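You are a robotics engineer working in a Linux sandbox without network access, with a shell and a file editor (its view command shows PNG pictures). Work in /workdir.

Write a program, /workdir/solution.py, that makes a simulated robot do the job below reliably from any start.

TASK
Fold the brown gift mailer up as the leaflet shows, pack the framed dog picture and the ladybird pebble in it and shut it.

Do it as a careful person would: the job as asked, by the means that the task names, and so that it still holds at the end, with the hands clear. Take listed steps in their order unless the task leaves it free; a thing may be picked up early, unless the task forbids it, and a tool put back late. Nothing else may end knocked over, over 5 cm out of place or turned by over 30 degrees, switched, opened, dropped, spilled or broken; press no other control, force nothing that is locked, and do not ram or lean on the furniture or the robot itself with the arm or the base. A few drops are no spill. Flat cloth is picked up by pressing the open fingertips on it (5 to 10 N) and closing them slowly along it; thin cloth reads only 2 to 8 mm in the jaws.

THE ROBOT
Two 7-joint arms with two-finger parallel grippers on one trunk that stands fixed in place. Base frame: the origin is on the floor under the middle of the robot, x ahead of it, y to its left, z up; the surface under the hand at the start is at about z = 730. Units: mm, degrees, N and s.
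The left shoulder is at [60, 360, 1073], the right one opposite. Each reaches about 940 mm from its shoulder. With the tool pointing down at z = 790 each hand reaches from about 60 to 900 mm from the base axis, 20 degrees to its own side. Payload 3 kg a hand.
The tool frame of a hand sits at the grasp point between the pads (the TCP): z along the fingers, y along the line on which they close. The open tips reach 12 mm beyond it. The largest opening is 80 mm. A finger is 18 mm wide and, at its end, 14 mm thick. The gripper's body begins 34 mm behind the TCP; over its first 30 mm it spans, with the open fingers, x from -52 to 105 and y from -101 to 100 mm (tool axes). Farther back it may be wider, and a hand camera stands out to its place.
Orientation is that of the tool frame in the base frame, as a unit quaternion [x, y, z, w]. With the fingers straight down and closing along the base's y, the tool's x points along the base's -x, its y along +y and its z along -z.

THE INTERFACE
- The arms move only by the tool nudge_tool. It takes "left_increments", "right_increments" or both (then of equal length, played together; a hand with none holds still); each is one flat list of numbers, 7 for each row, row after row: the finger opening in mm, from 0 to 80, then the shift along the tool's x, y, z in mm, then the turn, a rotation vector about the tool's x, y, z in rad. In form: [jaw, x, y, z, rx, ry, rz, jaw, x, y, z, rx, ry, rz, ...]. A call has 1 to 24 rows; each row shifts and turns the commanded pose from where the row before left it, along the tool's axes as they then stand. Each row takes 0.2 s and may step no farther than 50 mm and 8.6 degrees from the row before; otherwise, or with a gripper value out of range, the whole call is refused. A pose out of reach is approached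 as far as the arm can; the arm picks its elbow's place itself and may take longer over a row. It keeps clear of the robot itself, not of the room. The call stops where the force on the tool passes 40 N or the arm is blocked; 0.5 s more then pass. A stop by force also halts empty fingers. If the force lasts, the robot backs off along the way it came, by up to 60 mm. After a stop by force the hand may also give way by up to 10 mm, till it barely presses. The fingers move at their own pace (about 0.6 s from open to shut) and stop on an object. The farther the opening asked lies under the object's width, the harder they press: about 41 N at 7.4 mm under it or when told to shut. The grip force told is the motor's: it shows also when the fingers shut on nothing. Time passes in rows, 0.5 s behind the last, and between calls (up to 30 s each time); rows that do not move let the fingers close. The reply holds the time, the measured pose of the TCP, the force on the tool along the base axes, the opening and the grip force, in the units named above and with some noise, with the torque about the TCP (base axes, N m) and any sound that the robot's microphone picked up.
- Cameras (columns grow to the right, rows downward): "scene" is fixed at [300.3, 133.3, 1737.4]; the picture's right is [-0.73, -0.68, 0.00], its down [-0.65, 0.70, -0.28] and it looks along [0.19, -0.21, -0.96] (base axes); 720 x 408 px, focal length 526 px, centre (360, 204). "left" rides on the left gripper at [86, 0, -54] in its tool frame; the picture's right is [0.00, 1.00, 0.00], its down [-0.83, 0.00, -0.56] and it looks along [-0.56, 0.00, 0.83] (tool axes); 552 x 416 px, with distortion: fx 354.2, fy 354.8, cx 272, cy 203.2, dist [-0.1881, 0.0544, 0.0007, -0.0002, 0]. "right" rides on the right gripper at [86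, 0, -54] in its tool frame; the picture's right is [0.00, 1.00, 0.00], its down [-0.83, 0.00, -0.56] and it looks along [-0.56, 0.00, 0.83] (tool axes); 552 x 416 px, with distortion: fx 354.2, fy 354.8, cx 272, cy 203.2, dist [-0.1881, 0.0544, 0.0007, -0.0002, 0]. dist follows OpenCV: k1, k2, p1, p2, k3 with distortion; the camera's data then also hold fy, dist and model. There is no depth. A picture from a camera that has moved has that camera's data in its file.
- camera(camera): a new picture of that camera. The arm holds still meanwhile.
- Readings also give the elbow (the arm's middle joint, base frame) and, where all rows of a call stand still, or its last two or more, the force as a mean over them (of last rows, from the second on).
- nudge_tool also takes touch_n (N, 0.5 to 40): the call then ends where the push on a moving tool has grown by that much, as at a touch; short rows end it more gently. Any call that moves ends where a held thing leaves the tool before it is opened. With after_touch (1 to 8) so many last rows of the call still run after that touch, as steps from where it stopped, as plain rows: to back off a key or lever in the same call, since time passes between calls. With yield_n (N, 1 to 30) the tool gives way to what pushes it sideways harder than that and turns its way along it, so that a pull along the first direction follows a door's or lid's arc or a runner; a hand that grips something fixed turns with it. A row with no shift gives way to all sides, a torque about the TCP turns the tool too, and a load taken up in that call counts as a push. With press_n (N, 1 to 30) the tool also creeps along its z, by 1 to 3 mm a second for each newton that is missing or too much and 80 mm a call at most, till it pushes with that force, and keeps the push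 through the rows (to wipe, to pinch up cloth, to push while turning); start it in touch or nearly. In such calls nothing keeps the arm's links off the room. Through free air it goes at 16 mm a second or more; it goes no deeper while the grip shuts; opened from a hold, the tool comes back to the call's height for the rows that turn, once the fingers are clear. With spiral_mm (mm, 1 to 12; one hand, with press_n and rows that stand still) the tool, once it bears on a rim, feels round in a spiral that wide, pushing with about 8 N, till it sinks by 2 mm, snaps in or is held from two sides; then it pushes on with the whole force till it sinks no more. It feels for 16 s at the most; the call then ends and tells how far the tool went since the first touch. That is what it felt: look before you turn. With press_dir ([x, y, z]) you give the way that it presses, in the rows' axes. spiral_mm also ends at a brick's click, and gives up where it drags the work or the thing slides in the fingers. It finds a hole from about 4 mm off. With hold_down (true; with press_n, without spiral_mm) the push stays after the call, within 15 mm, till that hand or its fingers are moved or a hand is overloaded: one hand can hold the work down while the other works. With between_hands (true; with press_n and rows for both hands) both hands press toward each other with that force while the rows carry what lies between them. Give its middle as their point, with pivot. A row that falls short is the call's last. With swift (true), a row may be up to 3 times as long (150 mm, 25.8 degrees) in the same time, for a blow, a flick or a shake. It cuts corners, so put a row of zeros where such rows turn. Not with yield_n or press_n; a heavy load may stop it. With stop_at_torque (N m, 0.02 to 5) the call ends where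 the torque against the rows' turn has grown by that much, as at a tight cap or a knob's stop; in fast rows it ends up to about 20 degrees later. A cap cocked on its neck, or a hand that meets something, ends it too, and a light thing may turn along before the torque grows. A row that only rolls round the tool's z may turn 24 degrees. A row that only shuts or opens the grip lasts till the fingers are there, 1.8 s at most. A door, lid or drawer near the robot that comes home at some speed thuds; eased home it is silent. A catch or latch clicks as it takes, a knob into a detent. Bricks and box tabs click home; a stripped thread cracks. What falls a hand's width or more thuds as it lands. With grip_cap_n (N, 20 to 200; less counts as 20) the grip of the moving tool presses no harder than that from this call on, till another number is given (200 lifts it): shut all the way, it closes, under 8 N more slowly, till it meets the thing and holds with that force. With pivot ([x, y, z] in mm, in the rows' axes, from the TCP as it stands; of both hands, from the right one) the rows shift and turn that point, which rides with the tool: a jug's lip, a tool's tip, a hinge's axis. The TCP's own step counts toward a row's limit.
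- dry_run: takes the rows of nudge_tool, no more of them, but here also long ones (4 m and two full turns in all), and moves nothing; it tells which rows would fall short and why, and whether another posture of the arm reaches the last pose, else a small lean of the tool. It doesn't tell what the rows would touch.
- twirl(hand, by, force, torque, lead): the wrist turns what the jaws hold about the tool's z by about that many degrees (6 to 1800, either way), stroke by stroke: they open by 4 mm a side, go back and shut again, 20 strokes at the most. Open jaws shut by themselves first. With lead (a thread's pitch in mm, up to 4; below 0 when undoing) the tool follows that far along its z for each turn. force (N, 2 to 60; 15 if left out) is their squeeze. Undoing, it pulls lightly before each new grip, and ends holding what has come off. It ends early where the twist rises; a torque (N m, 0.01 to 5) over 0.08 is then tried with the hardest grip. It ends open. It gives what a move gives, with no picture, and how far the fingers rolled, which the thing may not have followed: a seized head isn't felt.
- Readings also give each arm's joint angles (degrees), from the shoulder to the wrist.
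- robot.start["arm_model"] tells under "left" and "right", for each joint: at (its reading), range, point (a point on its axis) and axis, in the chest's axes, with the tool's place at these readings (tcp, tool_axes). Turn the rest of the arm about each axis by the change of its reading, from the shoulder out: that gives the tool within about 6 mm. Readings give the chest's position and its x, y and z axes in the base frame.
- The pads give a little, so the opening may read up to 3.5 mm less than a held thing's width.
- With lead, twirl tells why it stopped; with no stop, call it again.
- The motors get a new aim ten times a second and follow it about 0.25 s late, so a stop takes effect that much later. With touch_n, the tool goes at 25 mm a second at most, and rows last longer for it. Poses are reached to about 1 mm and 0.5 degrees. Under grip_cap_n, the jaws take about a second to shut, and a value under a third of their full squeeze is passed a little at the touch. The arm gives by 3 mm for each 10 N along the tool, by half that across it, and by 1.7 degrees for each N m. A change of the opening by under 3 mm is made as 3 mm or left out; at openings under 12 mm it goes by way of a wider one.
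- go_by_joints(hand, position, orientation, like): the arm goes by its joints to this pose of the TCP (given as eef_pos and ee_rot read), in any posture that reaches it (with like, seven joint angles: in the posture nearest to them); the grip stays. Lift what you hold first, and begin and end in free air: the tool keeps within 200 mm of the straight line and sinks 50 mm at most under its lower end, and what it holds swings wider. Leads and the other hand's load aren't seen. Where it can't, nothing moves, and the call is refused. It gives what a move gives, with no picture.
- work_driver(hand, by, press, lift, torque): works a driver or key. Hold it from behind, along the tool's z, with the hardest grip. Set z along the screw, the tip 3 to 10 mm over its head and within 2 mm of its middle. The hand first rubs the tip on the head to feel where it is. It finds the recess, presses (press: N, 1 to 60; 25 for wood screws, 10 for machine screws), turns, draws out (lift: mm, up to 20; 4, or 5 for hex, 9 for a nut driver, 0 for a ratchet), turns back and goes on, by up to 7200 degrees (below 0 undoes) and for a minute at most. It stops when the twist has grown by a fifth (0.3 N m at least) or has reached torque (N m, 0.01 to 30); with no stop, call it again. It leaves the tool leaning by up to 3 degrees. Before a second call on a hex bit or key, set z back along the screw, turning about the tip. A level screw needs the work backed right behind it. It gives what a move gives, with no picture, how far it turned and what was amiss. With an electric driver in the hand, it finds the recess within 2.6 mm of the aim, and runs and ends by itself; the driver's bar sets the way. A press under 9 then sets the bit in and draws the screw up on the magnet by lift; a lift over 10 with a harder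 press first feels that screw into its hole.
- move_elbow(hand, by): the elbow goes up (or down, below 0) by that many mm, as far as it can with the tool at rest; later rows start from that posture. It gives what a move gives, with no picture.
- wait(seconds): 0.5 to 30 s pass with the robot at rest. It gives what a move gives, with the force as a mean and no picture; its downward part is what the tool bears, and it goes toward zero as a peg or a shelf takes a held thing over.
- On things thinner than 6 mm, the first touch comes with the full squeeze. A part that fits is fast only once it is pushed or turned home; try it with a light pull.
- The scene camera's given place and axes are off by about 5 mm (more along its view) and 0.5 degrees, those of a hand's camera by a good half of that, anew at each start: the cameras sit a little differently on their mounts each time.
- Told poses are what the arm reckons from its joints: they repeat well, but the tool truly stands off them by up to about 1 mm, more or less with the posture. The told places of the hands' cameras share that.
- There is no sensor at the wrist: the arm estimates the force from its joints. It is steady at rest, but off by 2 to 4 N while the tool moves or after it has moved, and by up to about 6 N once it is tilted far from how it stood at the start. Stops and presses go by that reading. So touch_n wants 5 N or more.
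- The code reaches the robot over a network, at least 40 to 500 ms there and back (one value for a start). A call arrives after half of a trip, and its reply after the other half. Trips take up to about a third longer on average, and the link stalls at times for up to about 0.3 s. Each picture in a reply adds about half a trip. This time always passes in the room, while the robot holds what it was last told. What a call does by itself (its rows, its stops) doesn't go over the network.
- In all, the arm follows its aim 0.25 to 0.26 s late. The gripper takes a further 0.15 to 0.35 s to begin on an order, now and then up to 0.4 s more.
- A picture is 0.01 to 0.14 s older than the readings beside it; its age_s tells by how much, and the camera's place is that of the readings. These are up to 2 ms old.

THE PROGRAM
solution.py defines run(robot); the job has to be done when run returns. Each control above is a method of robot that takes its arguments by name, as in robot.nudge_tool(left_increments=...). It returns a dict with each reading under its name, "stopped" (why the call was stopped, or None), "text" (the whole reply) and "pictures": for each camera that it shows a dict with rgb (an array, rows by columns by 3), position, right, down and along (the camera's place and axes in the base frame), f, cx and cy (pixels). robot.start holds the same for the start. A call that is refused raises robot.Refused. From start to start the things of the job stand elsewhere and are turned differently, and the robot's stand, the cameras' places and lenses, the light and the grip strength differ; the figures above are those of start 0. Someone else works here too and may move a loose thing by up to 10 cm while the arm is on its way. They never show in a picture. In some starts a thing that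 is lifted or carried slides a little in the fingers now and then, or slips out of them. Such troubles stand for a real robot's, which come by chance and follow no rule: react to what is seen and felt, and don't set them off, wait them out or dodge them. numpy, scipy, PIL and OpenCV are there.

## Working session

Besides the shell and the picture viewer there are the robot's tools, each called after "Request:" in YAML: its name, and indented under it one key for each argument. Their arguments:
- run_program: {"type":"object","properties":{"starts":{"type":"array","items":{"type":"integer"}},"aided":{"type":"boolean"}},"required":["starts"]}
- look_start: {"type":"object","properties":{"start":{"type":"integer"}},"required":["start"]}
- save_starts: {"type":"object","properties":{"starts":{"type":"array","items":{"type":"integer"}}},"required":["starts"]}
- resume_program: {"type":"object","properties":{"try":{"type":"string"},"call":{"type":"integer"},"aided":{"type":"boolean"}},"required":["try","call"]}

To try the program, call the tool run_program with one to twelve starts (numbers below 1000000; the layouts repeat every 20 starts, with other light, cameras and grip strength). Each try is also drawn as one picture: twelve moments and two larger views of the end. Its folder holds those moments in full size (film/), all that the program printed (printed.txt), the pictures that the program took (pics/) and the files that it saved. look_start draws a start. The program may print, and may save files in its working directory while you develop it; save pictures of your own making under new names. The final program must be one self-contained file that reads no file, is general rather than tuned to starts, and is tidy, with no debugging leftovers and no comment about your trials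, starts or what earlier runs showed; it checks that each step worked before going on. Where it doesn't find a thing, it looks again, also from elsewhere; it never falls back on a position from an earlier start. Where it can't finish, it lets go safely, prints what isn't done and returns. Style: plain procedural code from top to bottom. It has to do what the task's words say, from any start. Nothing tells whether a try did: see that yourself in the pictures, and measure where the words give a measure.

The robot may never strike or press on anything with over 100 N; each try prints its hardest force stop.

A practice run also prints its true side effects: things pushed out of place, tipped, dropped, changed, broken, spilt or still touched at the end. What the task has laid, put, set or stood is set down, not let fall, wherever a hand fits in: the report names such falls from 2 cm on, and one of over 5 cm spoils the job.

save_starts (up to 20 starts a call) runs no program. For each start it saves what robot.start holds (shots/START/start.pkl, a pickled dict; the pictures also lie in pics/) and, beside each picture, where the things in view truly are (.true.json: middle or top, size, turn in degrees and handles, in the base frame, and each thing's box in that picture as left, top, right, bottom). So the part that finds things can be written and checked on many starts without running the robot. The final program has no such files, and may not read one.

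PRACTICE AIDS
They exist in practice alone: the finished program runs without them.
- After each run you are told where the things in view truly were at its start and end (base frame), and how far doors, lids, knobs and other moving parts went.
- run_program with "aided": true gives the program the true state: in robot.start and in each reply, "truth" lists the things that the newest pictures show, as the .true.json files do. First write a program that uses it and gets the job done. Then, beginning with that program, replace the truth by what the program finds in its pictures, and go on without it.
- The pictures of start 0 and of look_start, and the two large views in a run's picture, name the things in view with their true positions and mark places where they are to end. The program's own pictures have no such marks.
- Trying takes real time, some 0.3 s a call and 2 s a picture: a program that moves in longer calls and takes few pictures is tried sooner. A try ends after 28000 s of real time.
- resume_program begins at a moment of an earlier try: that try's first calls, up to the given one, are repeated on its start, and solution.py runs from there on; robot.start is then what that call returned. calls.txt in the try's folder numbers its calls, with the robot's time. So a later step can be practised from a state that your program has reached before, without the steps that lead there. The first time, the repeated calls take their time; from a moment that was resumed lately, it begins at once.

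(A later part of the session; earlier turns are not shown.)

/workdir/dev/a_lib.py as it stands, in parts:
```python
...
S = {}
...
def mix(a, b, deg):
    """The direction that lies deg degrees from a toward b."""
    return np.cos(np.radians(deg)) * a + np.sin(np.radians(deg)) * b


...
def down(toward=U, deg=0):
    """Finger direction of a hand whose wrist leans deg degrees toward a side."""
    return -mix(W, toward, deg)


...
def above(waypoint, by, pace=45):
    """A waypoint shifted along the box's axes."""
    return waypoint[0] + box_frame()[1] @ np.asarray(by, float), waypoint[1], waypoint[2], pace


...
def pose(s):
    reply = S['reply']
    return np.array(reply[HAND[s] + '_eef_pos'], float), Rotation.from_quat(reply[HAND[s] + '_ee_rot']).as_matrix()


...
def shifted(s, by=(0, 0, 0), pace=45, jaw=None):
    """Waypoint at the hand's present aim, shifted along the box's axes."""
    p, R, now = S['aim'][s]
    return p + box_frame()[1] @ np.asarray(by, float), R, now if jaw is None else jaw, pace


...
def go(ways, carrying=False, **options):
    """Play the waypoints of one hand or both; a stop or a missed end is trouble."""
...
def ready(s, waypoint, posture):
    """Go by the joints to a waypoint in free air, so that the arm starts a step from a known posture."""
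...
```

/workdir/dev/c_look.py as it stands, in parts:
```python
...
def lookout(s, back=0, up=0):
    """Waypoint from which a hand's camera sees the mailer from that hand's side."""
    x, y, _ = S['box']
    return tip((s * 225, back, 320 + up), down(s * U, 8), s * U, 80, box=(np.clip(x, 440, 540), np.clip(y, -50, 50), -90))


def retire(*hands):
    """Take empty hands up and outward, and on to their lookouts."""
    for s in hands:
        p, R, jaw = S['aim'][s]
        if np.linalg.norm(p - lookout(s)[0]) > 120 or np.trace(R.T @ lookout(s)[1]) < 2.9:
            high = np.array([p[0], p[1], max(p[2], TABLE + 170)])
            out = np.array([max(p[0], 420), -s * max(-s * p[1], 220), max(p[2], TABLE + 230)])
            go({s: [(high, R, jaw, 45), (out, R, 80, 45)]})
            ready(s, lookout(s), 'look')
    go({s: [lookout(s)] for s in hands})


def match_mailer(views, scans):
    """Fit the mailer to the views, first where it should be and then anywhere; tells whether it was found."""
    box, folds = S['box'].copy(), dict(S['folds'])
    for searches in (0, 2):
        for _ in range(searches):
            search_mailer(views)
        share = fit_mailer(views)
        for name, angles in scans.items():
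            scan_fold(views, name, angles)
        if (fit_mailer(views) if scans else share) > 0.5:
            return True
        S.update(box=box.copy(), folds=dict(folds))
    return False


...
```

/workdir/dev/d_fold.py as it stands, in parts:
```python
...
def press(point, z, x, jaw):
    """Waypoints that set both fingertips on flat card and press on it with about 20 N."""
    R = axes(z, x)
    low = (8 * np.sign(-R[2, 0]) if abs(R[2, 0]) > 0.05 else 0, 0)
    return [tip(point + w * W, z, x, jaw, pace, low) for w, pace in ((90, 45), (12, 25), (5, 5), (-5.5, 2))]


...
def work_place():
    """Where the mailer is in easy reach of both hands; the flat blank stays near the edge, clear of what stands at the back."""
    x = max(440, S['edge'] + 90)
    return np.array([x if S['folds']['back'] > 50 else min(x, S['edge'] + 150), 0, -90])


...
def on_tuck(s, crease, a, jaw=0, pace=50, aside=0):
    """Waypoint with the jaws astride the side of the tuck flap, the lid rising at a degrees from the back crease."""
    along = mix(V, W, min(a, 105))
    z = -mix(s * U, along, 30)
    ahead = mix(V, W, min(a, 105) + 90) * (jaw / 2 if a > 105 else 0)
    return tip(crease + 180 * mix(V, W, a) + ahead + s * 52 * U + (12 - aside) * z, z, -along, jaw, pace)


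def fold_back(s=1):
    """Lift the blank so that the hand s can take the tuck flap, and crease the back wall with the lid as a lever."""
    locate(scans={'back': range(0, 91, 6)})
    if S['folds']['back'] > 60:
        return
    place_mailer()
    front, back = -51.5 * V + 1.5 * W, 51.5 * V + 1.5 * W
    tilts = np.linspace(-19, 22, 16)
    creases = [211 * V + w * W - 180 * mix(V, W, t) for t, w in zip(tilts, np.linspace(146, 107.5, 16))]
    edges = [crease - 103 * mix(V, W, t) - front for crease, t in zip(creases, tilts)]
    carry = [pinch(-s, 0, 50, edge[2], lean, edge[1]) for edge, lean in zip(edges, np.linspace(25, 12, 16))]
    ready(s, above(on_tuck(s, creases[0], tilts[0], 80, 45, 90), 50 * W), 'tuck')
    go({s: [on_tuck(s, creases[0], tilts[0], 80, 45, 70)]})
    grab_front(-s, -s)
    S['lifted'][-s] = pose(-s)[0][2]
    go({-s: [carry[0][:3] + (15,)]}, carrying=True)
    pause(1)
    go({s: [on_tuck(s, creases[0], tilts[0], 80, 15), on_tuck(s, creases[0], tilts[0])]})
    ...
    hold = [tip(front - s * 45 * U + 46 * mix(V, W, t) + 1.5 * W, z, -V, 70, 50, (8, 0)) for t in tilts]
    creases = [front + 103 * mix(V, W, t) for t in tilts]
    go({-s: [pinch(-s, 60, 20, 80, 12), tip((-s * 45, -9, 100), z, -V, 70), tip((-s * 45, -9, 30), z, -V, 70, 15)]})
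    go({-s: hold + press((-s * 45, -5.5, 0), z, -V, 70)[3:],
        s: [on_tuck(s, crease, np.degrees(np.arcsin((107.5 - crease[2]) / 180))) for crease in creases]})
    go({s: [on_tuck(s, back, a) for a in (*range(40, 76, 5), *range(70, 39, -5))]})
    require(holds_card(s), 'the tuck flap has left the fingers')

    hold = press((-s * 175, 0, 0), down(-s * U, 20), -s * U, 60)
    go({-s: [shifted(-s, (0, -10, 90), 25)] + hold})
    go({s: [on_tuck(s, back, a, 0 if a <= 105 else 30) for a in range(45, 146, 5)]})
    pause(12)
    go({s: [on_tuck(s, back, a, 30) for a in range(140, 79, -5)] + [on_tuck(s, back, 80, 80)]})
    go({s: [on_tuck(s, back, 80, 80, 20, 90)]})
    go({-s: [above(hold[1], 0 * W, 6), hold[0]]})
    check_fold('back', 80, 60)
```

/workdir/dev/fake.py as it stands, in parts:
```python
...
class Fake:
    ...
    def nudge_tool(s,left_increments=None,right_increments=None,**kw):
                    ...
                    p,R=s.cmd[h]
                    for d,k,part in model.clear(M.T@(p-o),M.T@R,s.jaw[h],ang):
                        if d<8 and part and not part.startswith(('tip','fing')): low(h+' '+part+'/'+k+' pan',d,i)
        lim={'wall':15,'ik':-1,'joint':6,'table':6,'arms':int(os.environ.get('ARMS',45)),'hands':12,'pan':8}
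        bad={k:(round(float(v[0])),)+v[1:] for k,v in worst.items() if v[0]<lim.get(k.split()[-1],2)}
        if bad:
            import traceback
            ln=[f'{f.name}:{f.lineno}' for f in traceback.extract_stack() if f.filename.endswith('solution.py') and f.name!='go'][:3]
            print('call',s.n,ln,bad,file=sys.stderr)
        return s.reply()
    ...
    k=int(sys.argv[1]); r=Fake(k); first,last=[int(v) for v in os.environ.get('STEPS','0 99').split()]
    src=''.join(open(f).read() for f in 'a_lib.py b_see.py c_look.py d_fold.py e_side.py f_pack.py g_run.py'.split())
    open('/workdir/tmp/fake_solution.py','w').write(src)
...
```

```bash
cd /workdir/dev; python3 - <<'E'
s=open('fake.py').read()
s=s.replace("print('call',s.n,ln,bad,file=sys.stderr)","print('call',s.n,ln[-2:],bad,*[s.q[h].round().astype(int).tolist() for h in inc],file=sys.stderr)")
s=s.replace("        if bad:\n","        bad={k:v for k,v in bad.items() if not (k=='arms' and v[0]>=30 or k=='hands' and v[0]>=3)}\n        if bad or os.environ.get('V')=='2':\n")
open('fake.py','w').write(s)
E
V=2 STEPS="0 4" python3 fake.py 13 2>&1 | cut -c1-170
```

```text
call 1 ['survey:547'] {} [21, -24, 7, 149, 3, 54, 26] [13, -24, 15, 149, 8, 55, 22]
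call 2 ['survey:549'] {} [33, -16, -18, 138, 3, 56, -76] [23, -16, -9, 138, 7, 56, -79]
call 3 ['set_aside:615', 'pick:586'] {} [16, 13, -7, 145, 5, 21, -34]
call 4 ['set_aside:615', 'pick:592'] {} [14, 21, -5, 144, 7, 15, -36]
call 5 ['set_aside:615', 'pick:594'] {} [13, 27, -3, 142, 9, 11, -38]
call 6 ['set_aside:615', 'pick:596'] {} [13, 25, -4, 143, 8, 12, -37]
call 7 ['set_aside:617'] {} [6, 24, -5, 151, 24, 5, -23]
call 8 ['set_aside:619'] {} [19, 8, -22, 156, 10, 17, -12]
call 9 ['set_aside:621', 'retire:506'] {} [20, -17, -26, 154, -11, 42, 3]
call 10 joints right [ 22 -26 -11 147   4  57 -80] swing 83 dev 9 gap [331. 404.] low 218 (999,)
call 11 ['set_aside:621', 'retire:508'] {} [22, -26, -11, 147, 4, 57, -80]
call 12 ['set_aside:615', 'pick:586'] {} [32, 18, -16, 139, 12, 25, -91]
call 13 ['set_aside:615', 'pick:592'] {} [29, 25, -13, 137, 16, 19, -94]
call 14 ['set_aside:615', 'pick:594'] {} [27, 31, -10, 135, 19, 15, -96]
call 15 ['set_aside:615', 'pick:596'] {} [27, 29, -11, 136, 18, 16, -95]
call 16 ['set_aside:617'] {} [27, 28, -21, 146, 52, 12, -43]
call 17 ['set_aside:619'] {} [46, 13, -45, 153, 27, 20, -24]
call 18 ['set_aside:621', 'retire:506'] {'wall': (-5, 4, '')} [49, -22, -55, 151, -26, 46, 14]
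call 19 joints left [ 26 -22  -5 144   7  55 -72] swing 86 dev 22 gap [296. 363.] low 218 (999,)
call 20 ['set_aside:621', 'retire:508'] {} [26, -22, -5, 144, 7, 55, -72]
call 21 ['locate:528', 'retire:508'] {} [26, -22, -5, 144, 7, 55, -72] [22, -26, -11, 147, 4, 57, -80]
call 22 ['fold_front:674'] {} [38, 8, 14, 151, -5, 22, -37]
call 23 ['fold_front:675'] {} [25, 28, 4, 116, 16, 63, 23]
call 24 ['fold_front:682'] {} [25, 40, 4, 113, 16, 54, 20]
call 25 ['fold_front:685', 'lift_front:646'] {} [40, 24, 9, 146, -11, 12, -36]
call 26 ['fold_front:685', 'lift_front:648'] {} [41, 27, 8, 145, -12, 10, -35]
call 27 ['fold_front:685', 'lift_front:651'] {} [44, 26, 7, 148, -12, 8, -32]
call 28 ['fold_front:689'] {} [62, 26, -16, 143, -23, 3, -23]
call 29 ['fold_front:691'] {} [69, 2, -20, 152, -25, 19, -21]
call 30 ['fold_front:692'] {} [25, 28, 4, 116, 16, 63, 23]
call 31 ['check_fold:540', 'locate:528'] {} [17, 7, -2, 125, 10, 77, 14]
call 32 joints right [ 22 -26 -11 147   4  57 -80] swing 94 dev 8 gap [181. 118.] low 215 (999,)
call 33 ['check_fold:540', 'locate:528'] {'wall': (10, 6, '')} [53, -26, -36, 162, -35, 32, -47]
call 34 joints left [ 26 -22  -5 144   7  55 -72] swing 42 dev 23 gap [296. 363.] low 207 (999,)
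call 35 ['check_fold:540', 'locate:528'] {} [26, -22, -5, 144, 7, 55, -72] [22, -26, -11, 147, 4, 57, -80]
call 36 ['locate:528', 'retire:508'] {} [26, -22, -5, 144, 7, 55, -72] [22, -26, -11, 147, 4, 57, -80]
call 37 ['place_mailer:731', 'grab_front:707'] {} [37, 19, 9, 139, -7, 23, -42]
call 38 ['place_mailer:731', 'grab_front:709'] {} [38, 27, 6, 136, -10, 17, -41]
call 39 ['place_mailer:731', 'grab_front:710'] {} [38, 27, 6, 136, -10, 17, -41]
call 40 ['fold_back:754', 'place_mailer:736'] {} [33, 2, 11, 146, -1, 32, -45]
call 41 ['place_mailer:737', 'locate:528'] {} [23, -18, -2, 156, -1, 42, -68]
call 42 joints left [ 24 -26  -7 147   5  56 -75] swing 15 dev 4 gap [320. 396.] low 218 (999,)
call 43 ['place_mailer:737', 'locate:528'] {} [24, -26, -7, 147, 5, 56, -75] [24, -26, -7, 147, 5, 56, -75]
call 44 joints right [ -8  70  16  60  67 111 -21] swing 96 dev 57 gap [289. 282.] low 60 (999,)
call 45 ['fold_back:761'] {} [-6, 75, 15, 58, 66, 109, -23]
call 46 ['fold_back:762', 'grab_front:707'] {} [34, 15, 9, 146, -7, 20, -40]
call 47 ['fold_back:762', 'grab_front:709'] {} [36, 24, 6, 143, -11, 13, -38]
call 48 ['fold_back:762', 'grab_front:710'] {} [36, 24, 6, 143, -11, 13, -38]
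call 49 ['fold_back:764'] {} [49, -17, 0, 153, -37, 32, -12]
call 50 ['fold_back:766'] {} [-3, 67, 17, 71, 68, 103, -28]
call 51 ['fold_back:767'] {} [-3, 67, 17, 71, 68, 103, -28]
call 52 ['fold_back:769'] {} [44, 25, -5, 143, -59, 7, 7] [1, 61, 14, 77, 60, 88, -66]
call 53 ['fold_back:776'] {} [46, 25, -7, 141, -28, 7, 67]
call 54 ['fold_back:777'] {} [46, 32, -9, 137, -29, 3, 68] [1, 53, 14, 88, 60, 79, -80]
call 55 ['fold_back:779'] {} [1, 50, 14, 92, 60, 76, -84]
call 56 ['fold_back:783'] {'wall': (-17, 15, '')} [-26, 38, 32, 147, -47, -1, -42]
call 57 ['fold_back:783'] {} [-25, 39, 31, 147, -48, -2, -42]
call 58 ['fold_back:784'] {} [6, 12, 29, 158, 129, 49, -192]
call 59 ['fold_back:786'] {} [-1, 19, 23, 130, 80, 52, -130]
call 60 ['fold_back:787'] {} [-7, 11, 18, 133, 72, 62, -126]
call 61 ['fold_back:788'] {'wall': (-17, 5, '')} [-56, 31, 65, 154, -39, 13, -48]
call 62 ['check_fold:540', 'locate:528'] {'wall': (-17, 1, '')} [-14, 9, 12, 134, 65, 70, -128]
call 63 wall -17.16177856989259
call 63 joints right [ 24 -26  -7 147   5  56 -75] swing 59 dev 21 gap [400. 351.] low 159 (999,)
call 64 ['check_fold:540', 'locate:528'] {'wall': (-91, 4, '')} [-100, 41, 108, 156, -32, 39, -53]
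call 65 joints left [ 24 -26  -7 147   5  56 -75] swing 124 dev 195 gap [292. 363.] low 62 (999,)
call 66 ['check_fold:540', 'locate:528'] {} [24, -26, -7, 147, 5, 56, -75] [24, -26, -7, 147, 5, 56, -75]
start 13 calls 66 rows 450
```

```bash
cd /workdir/dev; python3 - <<'E'
s=open('c_look.py').read()
a=s.index('def retire'); b=s.index('def match_mailer')
s=s[:a]+'''def retire(*hands):
    """Take empty hands from free air to their lookouts."""
    for s in hands:
        p, R = pose(s)
        if np.linalg.norm(p - lookout(s)[0]) > 120 or np.trace(R.T @ lookout(s)[1]) < 2.9:
            ready(s, lookout(s), 'look')
    go({s: [lookout(s)] for s in hands})


'''+s[b:]
open('c_look.py','w').write(s)
s=open('d_fold.py').read()
s=s.replace("def fold_back(s=1):","def fold_back(s=-1):")
s=s.replace("    go({s: [on_tuck(s, back, 80, 80, 20, 90)]})\n","    go({s: [on_tuck(s, back, 80, 80, 20, 130)]})\n")
open('d_fold.py','w').write(s)
E
for k in 2 13 6; do V=2 STEPS="4 4" python3 fake.py $k 2>&1 | cut -c1-170 | tail -26; done
```

```text
call 7 ['fold_back:751', 'place_mailer:733'] {} [33, 15, 14, 151, -14, 15, -30]
call 8 ['fold_back:751', 'place_mailer:733'] {} [27, -3, 23, 153, 2, 30, -42]
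call 9 joints right [ 24 -26  -7 147   5  56 -75] swing 33 dev 26 gap [211. 242.] low 154 (999,)
call 10 ['place_mailer:734', 'locate:525'] {} [24, -26, -7, 147, 5, 56, -75] [24, -26, -7, 147, 5, 56, -75]
call 11 joints left [ -9  60  14  79  66 109 -29] swing 86 dev 38 gap [292. 295.] low 60 (999,)
call 12 ['fold_back:758'] {} [-7, 65, 14, 77, 66, 107, -32]
call 13 ['fold_back:759', 'grab_front:704'] {} [35, 12, 13, 152, -9, 17, -34]
call 14 ['fold_back:759', 'grab_front:706'] {} [38, 22, 7, 149, -16, 10, -29]
call 15 ['fold_back:759', 'grab_front:707'] {} [38, 22, 7, 149, -16, 10, -29]
call 16 ['fold_back:761'] {} [50, -23, 5, 158, -34, 35, -9]
call 17 ['fold_back:763'] {} [-3, 59, 16, 86, 69, 101, -35]
call 18 ['fold_back:764'] {} [-3, 59, 16, 86, 69, 101, -35]
call 19 ['fold_back:766'] {} [0, 53, 14, 92, 61, 85, -71] [42, 22, 0, 146, -71, 8, 23]
call 20 ['fold_back:773'] {} [46, 23, -6, 146, -45, 6, 85]
call 21 ['fold_back:774'] {} [1, 47, 14, 100, 62, 76, -85] [49, 30, -11, 142, -47, 2, 87]
call 22 ['fold_back:776'] {} [0, 43, 15, 104, 63, 73, -89]
call 23 ['fold_back:780'] {} [-15, 35, 19, 148, -78, -10, -11]
call 24 ['fold_back:780'] {} [-9, 35, 14, 148, -77, -12, -11]
call 25 ['fold_back:781'] {} [9, 9, 31, 164, 137, 52, -195]
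call 26 ['fold_back:783'] {} [0, 13, 23, 138, 86, 52, -133]
call 27 ['fold_back:784'] {} [-9, 1, 15, 142, 72, 66, -127]
call 28 ['fold_back:785'] {} [-63, 32, 69, 160, -54, 11, -35]
call 29 joints right [ 24 -26  -7 147   5  56 -75] swing 87 dev 142 gap [348. 302.] low 50 (999,)
call 30 joints left [ 24 -26  -7 147   5  56 -75] swing 66 dev 24 gap [298. 355.] low 171 (999,)
call 31 ['check_fold:537', 'locate:525'] {} [24, -26, -7, 147, 5, 56, -75] [24, -26, -7, 147, 5, 56, -75]
start 2 calls 31 rows 231
call 6 ['place_mailer:728', 'grab_front:707'] {} [38, 27, 6, 136, -10, 17, -41]
call 7 ['fold_back:751', 'place_mailer:733'] {} [33, 2, 11, 146, -1, 32, -45]
call 8 joints left [ 24 -26  -7 147   5  56 -75] swing 31 dev 24 gap [204. 224.] low 154 (999,)
call 9 ['place_mailer:734', 'locate:525'] {} [24, -26, -7, 147, 5, 56, -75] [24, -26, -7, 147, 5, 56, -75]
call 10 joints left [ -8  70  16  60  67 111 -21] swing 96 dev 57 gap [289. 282.] low 60 (999,)
call 11 ['fold_back:758'] {} [-6, 75, 15, 58, 66, 109, -23]
call 12 ['fold_back:759', 'grab_front:704'] {} [34, 15, 10, 146, -7, 20, -40]
call 13 ['fold_back:759', 'grab_front:706'] {} [36, 24, 6, 143, -11, 13, -38]
call 14 ['fold_back:759', 'grab_front:707'] {} [36, 24, 6, 143, -11, 13, -38]
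call 15 ['fold_back:761'] {} [48, -17, 0, 153, -36, 32, -12]
call 16 ['fold_back:763'] {} [-3, 67, 17, 71, 68, 103, -28]
call 17 ['fold_back:764'] {} [-3, 67, 17, 71, 68, 103, -28]
call 18 ['fold_back:766'] {} [1, 61, 14, 77, 60, 88, -66] [44, 25, -5, 143, -59, 7, 8]
call 19 ['fold_back:773'] {} [45, 25, -7, 141, -29, 7, 67]
call 20 ['fold_back:774'] {} [1, 53, 14, 88, 60, 79, -80] [46, 32, -9, 137, -29, 3, 68]
call 21 ['fold_back:776'] {} [1, 50, 14, 92, 60, 76, -84]
call 22 ['fold_back:780'] {} [-26, 38, 32, 147, -48, -1, -42]
call 23 ['fold_back:780'] {} [-25, 39, 31, 147, -48, -2, -42]
call 24 ['fold_back:781'] {} [6, 12, 29, 158, 129, 49, -192]
call 25 ['fold_back:783'] {} [-1, 19, 23, 130, 80, 52, -130]
call 26 ['fold_back:784'] {} [-10, 8, 16, 133, 69, 66, -125]
call 27 ['fold_back:785'] {} [-56, 31, 65, 154, -39, 13, -48]
call 28 joints right [ 24 -26  -7 147   5  56 -75] swing 80 dev 118 gap [348. 302.] low 60 (999,)
call 29 joints left [ 24 -26  -7 147   5  56 -75] swing 64 dev 20 gap [297. 354.] low 171 (999,)
call 30 ['check_fold:537', 'locate:525'] {} [24, -26, -7, 147, 5, 56, -75] [24, -26, -7, 147, 5, 56, -75]
start 13 calls 30 rows 219
call 1 joints right [ 21 -13 -12 135   6  57 -85] swing 89 dev 4 gap [300. 323.] low 317 (999,)
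call 2 joints left [ 25  -9  -5 131   8  55 -75] swing 90 dev 6 gap [280. 333.] low 284 (999,)
call 3 ['locate:525', 'retire:505'] {} [25, -9, -5, 131, 8, 55, -75] [21, -13, -12, 135, 6, 57, -85]
call 4 ['place_mailer:728', 'grab_front:704'] {} [38, 25, 5, 127, -5, 28, -32]
call 5 ['place_mailer:728', 'grab_front:706'] {} [38, 33, 4, 124, -6, 23, -32]
call 6 ['place_mailer:728', 'grab_front:707'] {} [38, 33, 4, 124, -6, 23, -32]
call 7 ['fold_back:751', 'place_mailer:733'] {} [30, 7, 11, 140, -2, 33, -47]
call 8 joints left [ 24 -18  -8 140   6  56 -78] swing 31 dev 22 gap [202. 237.] low 154 (999,)
call 9 ['place_mailer:734', 'locate:525'] {} [24, -18, -8, 140, 6, 56, -78] [23, -18, -8, 140, 6, 56, -78]
call 10 joints refused
call 11 ['fold_back:757', 'ready:199'] {'left ik': (-6, 15, '')} [0, 87, 1, 29, 86, 118, -8]
call 12 ['fold_back:758'] {'left ik': (-49, 2, '')} [2, 87, 0, 29, 84, 117, -12]
TROUBLE fold the back wall a hand fell short
start 6 calls 12 rows 55
```

```bash
cd /workdir/dev; python3 - <<'E'
s=open('d_fold.py').read()
s=s.replace("hold = press((-s * 175, 0, 0), down(-s * U, 20), -s * U, 60)\n    go({-s: [shifted(-s, (0, -10, 90), 25)] + hold})",
"hold = press((-s * 180, 0, 0), -W, -s * U, 60)\n    go({-s: [shifted(-s, (0, -10, 110), 25)]})\n    ready(-s, above(hold[0], 20 * W), 'top')\n    go({-s: hold})")
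s=s.replace("S['edge'] + 90","S['edge'] + 80")
s=s.replace("    creases = [211 * V + w * W - 180 * mix(V, W, t) for t, w in zip(tilts, np.linspace(146, 107.5, 16))]\n",
"    grips = np.linspace((0, 211 - max(0, S['box'][0] - 410), 146), (0, 211, 107.5), 16)\n    creases = [grip - 180 * mix(V, W, t) for grip, t in zip(grips, tilts)]\n")
open('d_fold.py','w').write(s)
s=open('a_lib.py').read()
s=s.replace("    'tuck':","    'top': (25, 10, 5, 150, 0, 20, -55),\n    'tuck':")
open('a_lib.py','w').write(s)
E
for k in 2 13 6; do V=2 STEPS="4 4" python3 fake.py $k 2>&1 | cut -c1-170 | tail -23 | grep -v "grab_front"; done
```

```text
call 11 joints left [ -9  60  14  79  66 109 -29] swing 86 dev 38 gap [292. 295.] low 60 (999,)
call 12 ['fold_back:760'] {} [-7, 65, 14, 77, 66, 107, -32]
call 16 ['fold_back:763'] {} [50, -23, 5, 158, -34, 35, -9]
call 17 ['fold_back:765'] {} [-3, 59, 16, 86, 69, 101, -35]
call 18 ['fold_back:766'] {} [-3, 59, 16, 86, 69, 101, -35]
call 19 ['fold_back:768'] {} [0, 53, 14, 92, 61, 85, -71] [42, 22, 0, 146, -71, 8, 23]
call 20 ['fold_back:775'] {} [46, 23, -6, 146, -45, 6, 85]
call 21 ['fold_back:776'] {} [1, 47, 14, 100, 62, 76, -85] [49, 30, -11, 142, -47, 2, 87]
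call 22 ['fold_back:778'] {} [0, 43, 15, 104, 63, 73, -89]
call 23 ['fold_back:782'] {} [35, 8, 7, 150, -29, 16, 70]
call 24 joints right [ 24  -1   4 161   0  20 -62] swing 132 dev 9 gap [193. 122.] low 103 (999,)
call 25 ['fold_back:784'] {} [27, 24, 0, 156, -5, 0, -57]
call 26 ['fold_back:785'] {} [9, 9, 31, 164, 137, 52, -195]
call 27 ['fold_back:787'] {} [0, 13, 23, 138, 86, 52, -133]
call 28 ['fold_back:788'] {} [-9, 1, 15, 142, 72, 66, -127]
call 29 ['fold_back:789'] {} [22, 3, 6, 160, -1, 16, -61]
call 30 joints right [ 24 -26  -7 147   5  56 -75] swing 40 dev 24 gap [312. 286.] low 90 (999,)
call 31 joints left [ 24 -26  -7 147   5  56 -75] swing 66 dev 24 gap [298. 355.] low 171 (999,)
call 32 ['check_fold:538', 'locate:526'] {} [24, -26, -7, 147, 5, 56, -75] [24, -26, -7, 147, 5, 56, -75]
start 2 calls 32 rows 222
call 10 joints left [ -8  63  15  72  67 109 -26] swing 90 dev 43 gap [291. 291.] low 60 (999,)
call 11 ['fold_back:760'] {} [-7, 68, 14, 70, 66, 107, -29]
call 15 ['fold_back:763'] {} [50, -21, 2, 156, -36, 34, -9]
call 16 ['fold_back:765'] {} [-3, 62, 16, 81, 69, 101, -32]
call 17 ['fold_back:766'] {} [-3, 62, 16, 81, 69, 101, -32]
call 18 ['fold_back:768'] {} [1, 61, 13, 77, 60, 88, -66] [43, 25, -4, 143, -60, 7, 8]
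call 19 ['fold_back:775'] {} [45, 25, -7, 141, -30, 7, 68]
call 20 ['fold_back:776'] {} [1, 53, 13, 87, 60, 79, -80] [46, 32, -9, 137, -30, 3, 69]
call 21 ['fold_back:778'] {} [1, 50, 14, 92, 60, 76, -84]
call 22 ['fold_back:782'] {} [38, 12, 1, 144, -23, 17, 61]
call 23 joints right [ 22   5   3 153  -1  23 -64] swing 125 dev 8 gap [193. 122.] low 103 (999,)
call 24 ['fold_back:784'] {} [24, 27, 1, 148, -4, 5, -62]
call 25 ['fold_back:785'] {} [6, 12, 29, 158, 129, 49, -192]
call 26 ['fold_back:787'] {} [-1, 19, 22, 130, 80, 52, -130]
call 27 ['fold_back:788'] {} [-9, 8, 15, 133, 69, 66, -125]
call 28 ['fold_back:789'] {} [21, 8, 4, 152, -2, 19, -64]
call 29 joints right [ 24 -26  -7 147   5  56 -75] swing 37 dev 21 gap [312. 287.] low 90 (999,)
call 30 joints left [ 24 -26  -7 147   5  56 -75] swing 64 dev 20 gap [297. 354.] low 171 (999,)
call 31 ['check_fold:538', 'locate:526'] {} [24, -26, -7, 147, 5, 56, -75] [24, -26, -7, 147, 5, 56, -75]
start 13 calls 31 rows 210
call 10 joints left [ -8  63  15  72  67 109 -26] swing 83 dev 44 gap [285. 291.] low 60 (999,)
call 11 ['fold_back:760'] {} [-7, 68, 14, 70, 66, 107, -29]
call 15 ['fold_back:763'] {} [52, -21, 1, 156, -36, 34, -9]
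call 16 ['fold_back:765'] {} [-3, 62, 16, 81, 69, 101, -32]
call 17 ['fold_back:766'] {} [-3, 62, 16, 81, 69, 101, -32]
call 18 ['fold_back:768'] {} [2, 68, 13, 64, 59, 91, -61] [41, 26, -4, 140, -51, 7, -2]
call 19 ['fold_back:775'] {} [43, 28, -7, 137, -21, 8, 58]
call 20 ['fold_back:776'] {} [2, 59, 13, 77, 59, 82, -76] [43, 34, -7, 133, -21, 5, 58]
call 21 ['fold_back:778'] {} [2, 55, 13, 82, 59, 79, -80]
call 22 ['fold_back:782'] {} [40, 16, -2, 139, -18, 18, 54]
call 23 joints right [ 21   9   3 147  -1  25 -66] swing 120 dev 7 gap [193. 122.] low 103 (999,)
call 24 ['fold_back:784'] {} [22, 29, 1, 142, -3, 9, -64]
call 25 ['fold_back:785'] {} [4, 15, 27, 153, 124, 48, -189]
call 26 ['fold_back:787'] {} [-1, 23, 21, 124, 77, 52, -127]
call 27 ['fold_back:788'] {} [-9, 13, 15, 127, 67, 66, -123]
call 28 ['fold_back:789'] {} [20, 12, 3, 146, -2, 22, -65]
call 29 joints right [ 24 -20  -8 142   6  56 -77] swing 34 dev 20 gap [309. 287.] low 90 (999,)
call 30 joints left [ 24 -20  -8 142   6  56 -77] swing 61 dev 20 gap [291. 354.] low 171 (999,)
call 31 ['check_fold:538', 'locate:526'] {} [24, -20, -8, 142, 6, 56, -77] [24, -20, -8, 142, 6, 56, -77]
start 6 calls 31 rows 212
```

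```bash
cd /workdir/dev; ls -la; wc -l *.py; cat mk.sh
```

```text
total 128
drwxr-xr-x 3 agent agent  4096 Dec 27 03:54 .
drwxr-xr-x 8 agent agent  4096 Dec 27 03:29 ..
-rw-r--r-- 1 agent agent  7107 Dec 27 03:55 a_lib.py
-rw-r--r-- 1 agent agent 13438 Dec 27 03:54 b_see.py
-rw-r--r-- 1 agent agent  5740 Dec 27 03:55 c_look.py
-rw-r--r-- 1 agent agent  7825 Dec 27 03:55 d_fold.py
-rw-r--r-- 1 agent agent  7604 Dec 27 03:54 e_side.py
-rw-r--r-- 1 agent agent  5714 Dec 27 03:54 f_pack.py
-rw-r--r-- 1 agent agent  6948 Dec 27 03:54 fake.py
-rw-r--r-- 1 agent agent   800 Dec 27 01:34 fam.py
-rwxr-xr-x 1 agent agent   342 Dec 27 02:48 fx.sh
-rw-r--r-- 1 agent agent  1917 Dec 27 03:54 g_run.py
-rw-r--r-- 1 agent agent  5655 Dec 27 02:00 kin.py
-rwxr-xr-x 1 agent agent   281 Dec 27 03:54 mk.sh
-rw-r--r-- 1 agent agent  2508 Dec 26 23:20 model.py
drwxr-xr-x 3 agent agent  4096 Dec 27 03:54 old
-rw-r--r-- 1 agent agent  2132 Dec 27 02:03 opt.py
-rw-r--r-- 1 agent agent  1202 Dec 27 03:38 r1.py
-rw-r--r-- 1 agent agent   892 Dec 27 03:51 t1.py
-rw-r--r-- 1 agent agent   965 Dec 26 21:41 vis.py
-rw-r--r-- 1 agent agent  2030 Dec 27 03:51 vt.py
-rw-r--r-- 1 agent agent  4004 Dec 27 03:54 z_dev.py
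  215 a_lib.py
  274 b_see.py
  131 c_look.py
  170 d_fold.py
  163 e_side.py
  128 f_pack.py
  103 fake.py
   14 fam.py
   53 g_run.py
  112 kin.py
   46 model.py
   37 opt.py
   30 r1.py
   16 t1.py
   19 vis.py
   31 vt.py
   56 z_dev.py
 1598 total
#!/bin/bash
# mk.sh [extra files]: build the development solution;  mk.sh final: the final one
cd /workdir/dev; F="a_lib.py b_see.py c_look.py d_fold.py e_side.py f_pack.py g_run.py"
if [ "$1" = final ]; then cat $F > ../solution.py; else cat $F z_dev.py "$@" > ../solution.py; fi
```

```bash
cd /workdir/dev; cat a_lib.py
```

```text
import re

import cv2
import numpy as np
from scipy.optimize import least_squares, minimize
from scipy.spatial.transform import Rotation

TABLE = 730.0
HAND = {1: 'right', -1: 'left'}
U, V, W = np.eye(3)
S = {}

# Joint angles from which each kind of step stays clear of the joints' ends and of the other arm.
POSTURE = {
    'side': (20, 0, 10, 155, 0, 25, 30),
    'wall': (0, 0, 38, 155, -12, 20, -40),
    'level': (25, 15, -32, 140, 82, 83, 25),
    'behind': (0, 20, 10, 130, 0, 80, -150),
    'look': (20, -14, -8, 135, -2, 50, -74),
    'top': (25, 10, 5, 150, 0, 20, -55),
    'tuck': (0, 45, 12, 100, 60, 80, -80),
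}

# Width between the jaws, grip's offset from the middle, place across the box and the fingertips' height there.
THINGS = {
    'picture': dict(width=56, offset=12, u=19.5, w=18.5),
    'pebble': dict(width=40, offset=0, u=-27.5, w=21),
}


class Trouble(Exception):
    """A step did not go as it should."""


def require(condition, complaint):
    if not condition:
        raise Trouble(complaint)


# ---------------------------------------------------------------- geometry

def unit(v):
    v = np.asarray(v, float)
    return v / np.linalg.norm(v)


def turn(axis, deg):
    return cv2.Rodrigues(unit(axis) * np.radians(deg))[0]


def wrap(deg, period=360):
    return (deg + period / 2) % period - period / 2


def mix(a, b, deg):
    """The direction that lies deg degrees from a toward b."""
    return np.cos(np.radians(deg)) * a + np.sin(np.radians(deg)) * b


def axes(z, x):
    """Tool axes with the fingers along z and the camera toward x."""
    z = unit(z)
    x = unit(x - z * np.dot(x, z))
    return np.column_stack([x, np.cross(z, x), z])


def down(toward=U, deg=0):
    """Finger direction of a hand whose wrist leans deg degrees toward a side."""
    return -mix(W, toward, deg)


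def set_box(x, y, yaw):
    S['box'] = np.array([x, y, yaw], float)


def box_frame(box=None):
    x, y, yaw = S['box'] if box is None else box
    return np.array([x, y, TABLE]), turn(W, yaw)


def to_box(p):
    origin, frame = box_frame()
    return frame.T @ (p - origin)


def tip(point, z, x, jaw, pace=45, spot=(0, 0), box=None):
    """Waypoint (place, axes, opening, mm a row) that puts a spot of the fingertips' end plane at a point of the box frame."""
    origin, frame = box_frame(box)
    R = frame @ axes(z, x)
    return origin + frame @ np.asarray(point, float) - R @ [spot[0], spot[1], 12], R, jaw, pace


def against(point, normal, z, x, jaw, pace, finger):
    """Waypoint at which the finger on the side `finger` touches a face with this outward normal."""
    R = axes(z, x)
    lean_x, lean_y = np.clip(-4 * (normal @ R[:, :2]), -1, 1)
    middle = np.sign(finger @ R[:, 1]) * (jaw / 2 + 7)
    return tip(point, z, x, jaw, pace, (8 * lean_x, middle + 7 * lean_y))


def above(waypoint, by, pace=45):
    """A waypoint shifted along the box's axes."""
    return waypoint[0] + box_frame()[1] @ np.asarray(by, float), waypoint[1], waypoint[2], pace


def sweep(hinge, flat, up, radius, angles, z, x, jaw, finger, pace=23):
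    """Waypoints that push a flap round its hinge, from the direction flat toward up."""
    normals = [mix(flat, up, a - 90) for a in angles]
    return [against(hinge + radius * mix(flat, up, a) + 1.5 * n, n, z, x, jaw, pace, finger) for a, n in zip(angles, normals)]


# ---------------------------------------------------------------- moving

def take(reply):
    S['reply'] = reply
    return reply


def pose(s):
    reply = S['reply']
    return np.array(reply[HAND[s] + '_eef_pos'], float), Rotation.from_quat(reply[HAND[s] + '_ee_rot']).as_matrix()


def tip_place(s):
    p, R = pose(s)
    return to_box(p + 12 * R[:, 2])


def lag(s):
    """How far a hand stands off its aim, along the box's axes."""
    return box_frame()[1].T @ (pose(s)[0] - S['aim'][s][0])


def opening(s):
    return S['reply'][HAND[s] + '_opening']


def rest(s):
    """Take the measured pose of a hand as its aim."""
    S['aim'][s] = pose(s) + (S['aim'][s][2],)


def shifted(s, by=(0, 0, 0), pace=45, jaw=None):
    """Waypoint at the hand's present aim, shifted along the box's axes."""
    p, R, now = S['aim'][s]
    return p + box_frame()[1] @ np.asarray(by, float), R, now if jaw is None else jaw, pace


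def cut(s, way):
    """Cut a list of waypoints into one pose for each row."""
    p, R, _ = S['aim'][s]
    poses = []
    for p1, R1, jaw, pace in way:
        spin = Rotation.from_matrix(R.T @ R1).as_rotvec()
        n = max(np.linalg.norm(p1 - p) / pace, np.degrees(np.linalg.norm(spin)) / np.clip(pace, 3, 8.3))
        n = max(1, int(np.ceil(n - 1e-6)))
        poses += [(p + (p1 - p) * i / n, R @ Rotation.from_rotvec(spin * i / n).as_matrix(), jaw) for i in range(1, n + 1)]
        p, R = p1, R1
    return poses


def rows(s, poses):
    p, R, _ = S['aim'][s]
    flat = []
    for p1, R1, jaw in poses:
        flat += [jaw, *(R.T @ (p1 - p)), *Rotation.from_matrix(R.T @ R1).as_rotvec()]
        p, R = p1, R1
    return [float(value) for value in flat]


def go(ways, carrying=False, **options):
    """Play the waypoints of one hand or both; a stop or a missed end is trouble."""
    plan = {s: cut(s, way) for s, way in ways.items()}
    n = max(len(poses) for poses in plan.values())
    plan = {s: (poses + poses[-1:] * n)[:n] for s, poses in plan.items()}
    for first in range(0, n, 24):
        part = {s: poses[first:first + 24] for s, poses in plan.items()}
        reply = take(S['robot'].nudge_tool(**{HAND[s] + '_increments': rows(s, part[s]) for s in part}, **options))
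        S['heard'] += reply['text']
        S['aim'].update({s: part[s][-1] for s in part})
        stop = reply['stopped']
        if stop or any(np.linalg.norm(lag(s)) > 16 for s in part):
            aims = dict(S['aim'])
            for s in HAND:
                rest(s)
            if carrying or 'left the tool' not in str(stop):
                raise Trouble(stop or 'a hand fell short')
            row = re.search(r'row (\d+)', stop)
            done = min(first + (int(row.group(1)) if row else 24), n) - 1
            return go({s: [p + (45,) for p in (plan[s][done:] if s in plan else [aims[s]])] for s in HAND}, **options)


def ready(s, waypoint, posture):
    """Go by the joints to a waypoint in free air, so that the arm starts a step from a known posture."""
    p, R = waypoint[:2]
    try:
        take(S['robot'].go_by_joints(hand=HAND[s], position=p.tolist(), orientation=Rotation.from_matrix(R).as_quat().tolist(),
                                     like=list(POSTURE[posture])))
    except S['robot'].Refused:
        return go({s: [waypoint]})
    rest(s)
    require(not S['reply']['stopped'], S['reply']['stopped'])


def pause(seconds):
    take(S['robot'].wait(seconds=seconds))


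def begin(robot):
    S.update(robot=robot, reply=robot.start, heard='', folds=dict.fromkeys(PANELS, 0.0), locked=set(), things={}, lifted={},
             mount={name: np.zeros(6) for name in HAND.values()})
    set_box(470, 0, -90)
    S['aim'] = {s: pose(s) + (float(np.clip(opening(s), 0, 80)),) for s in HAND}
```

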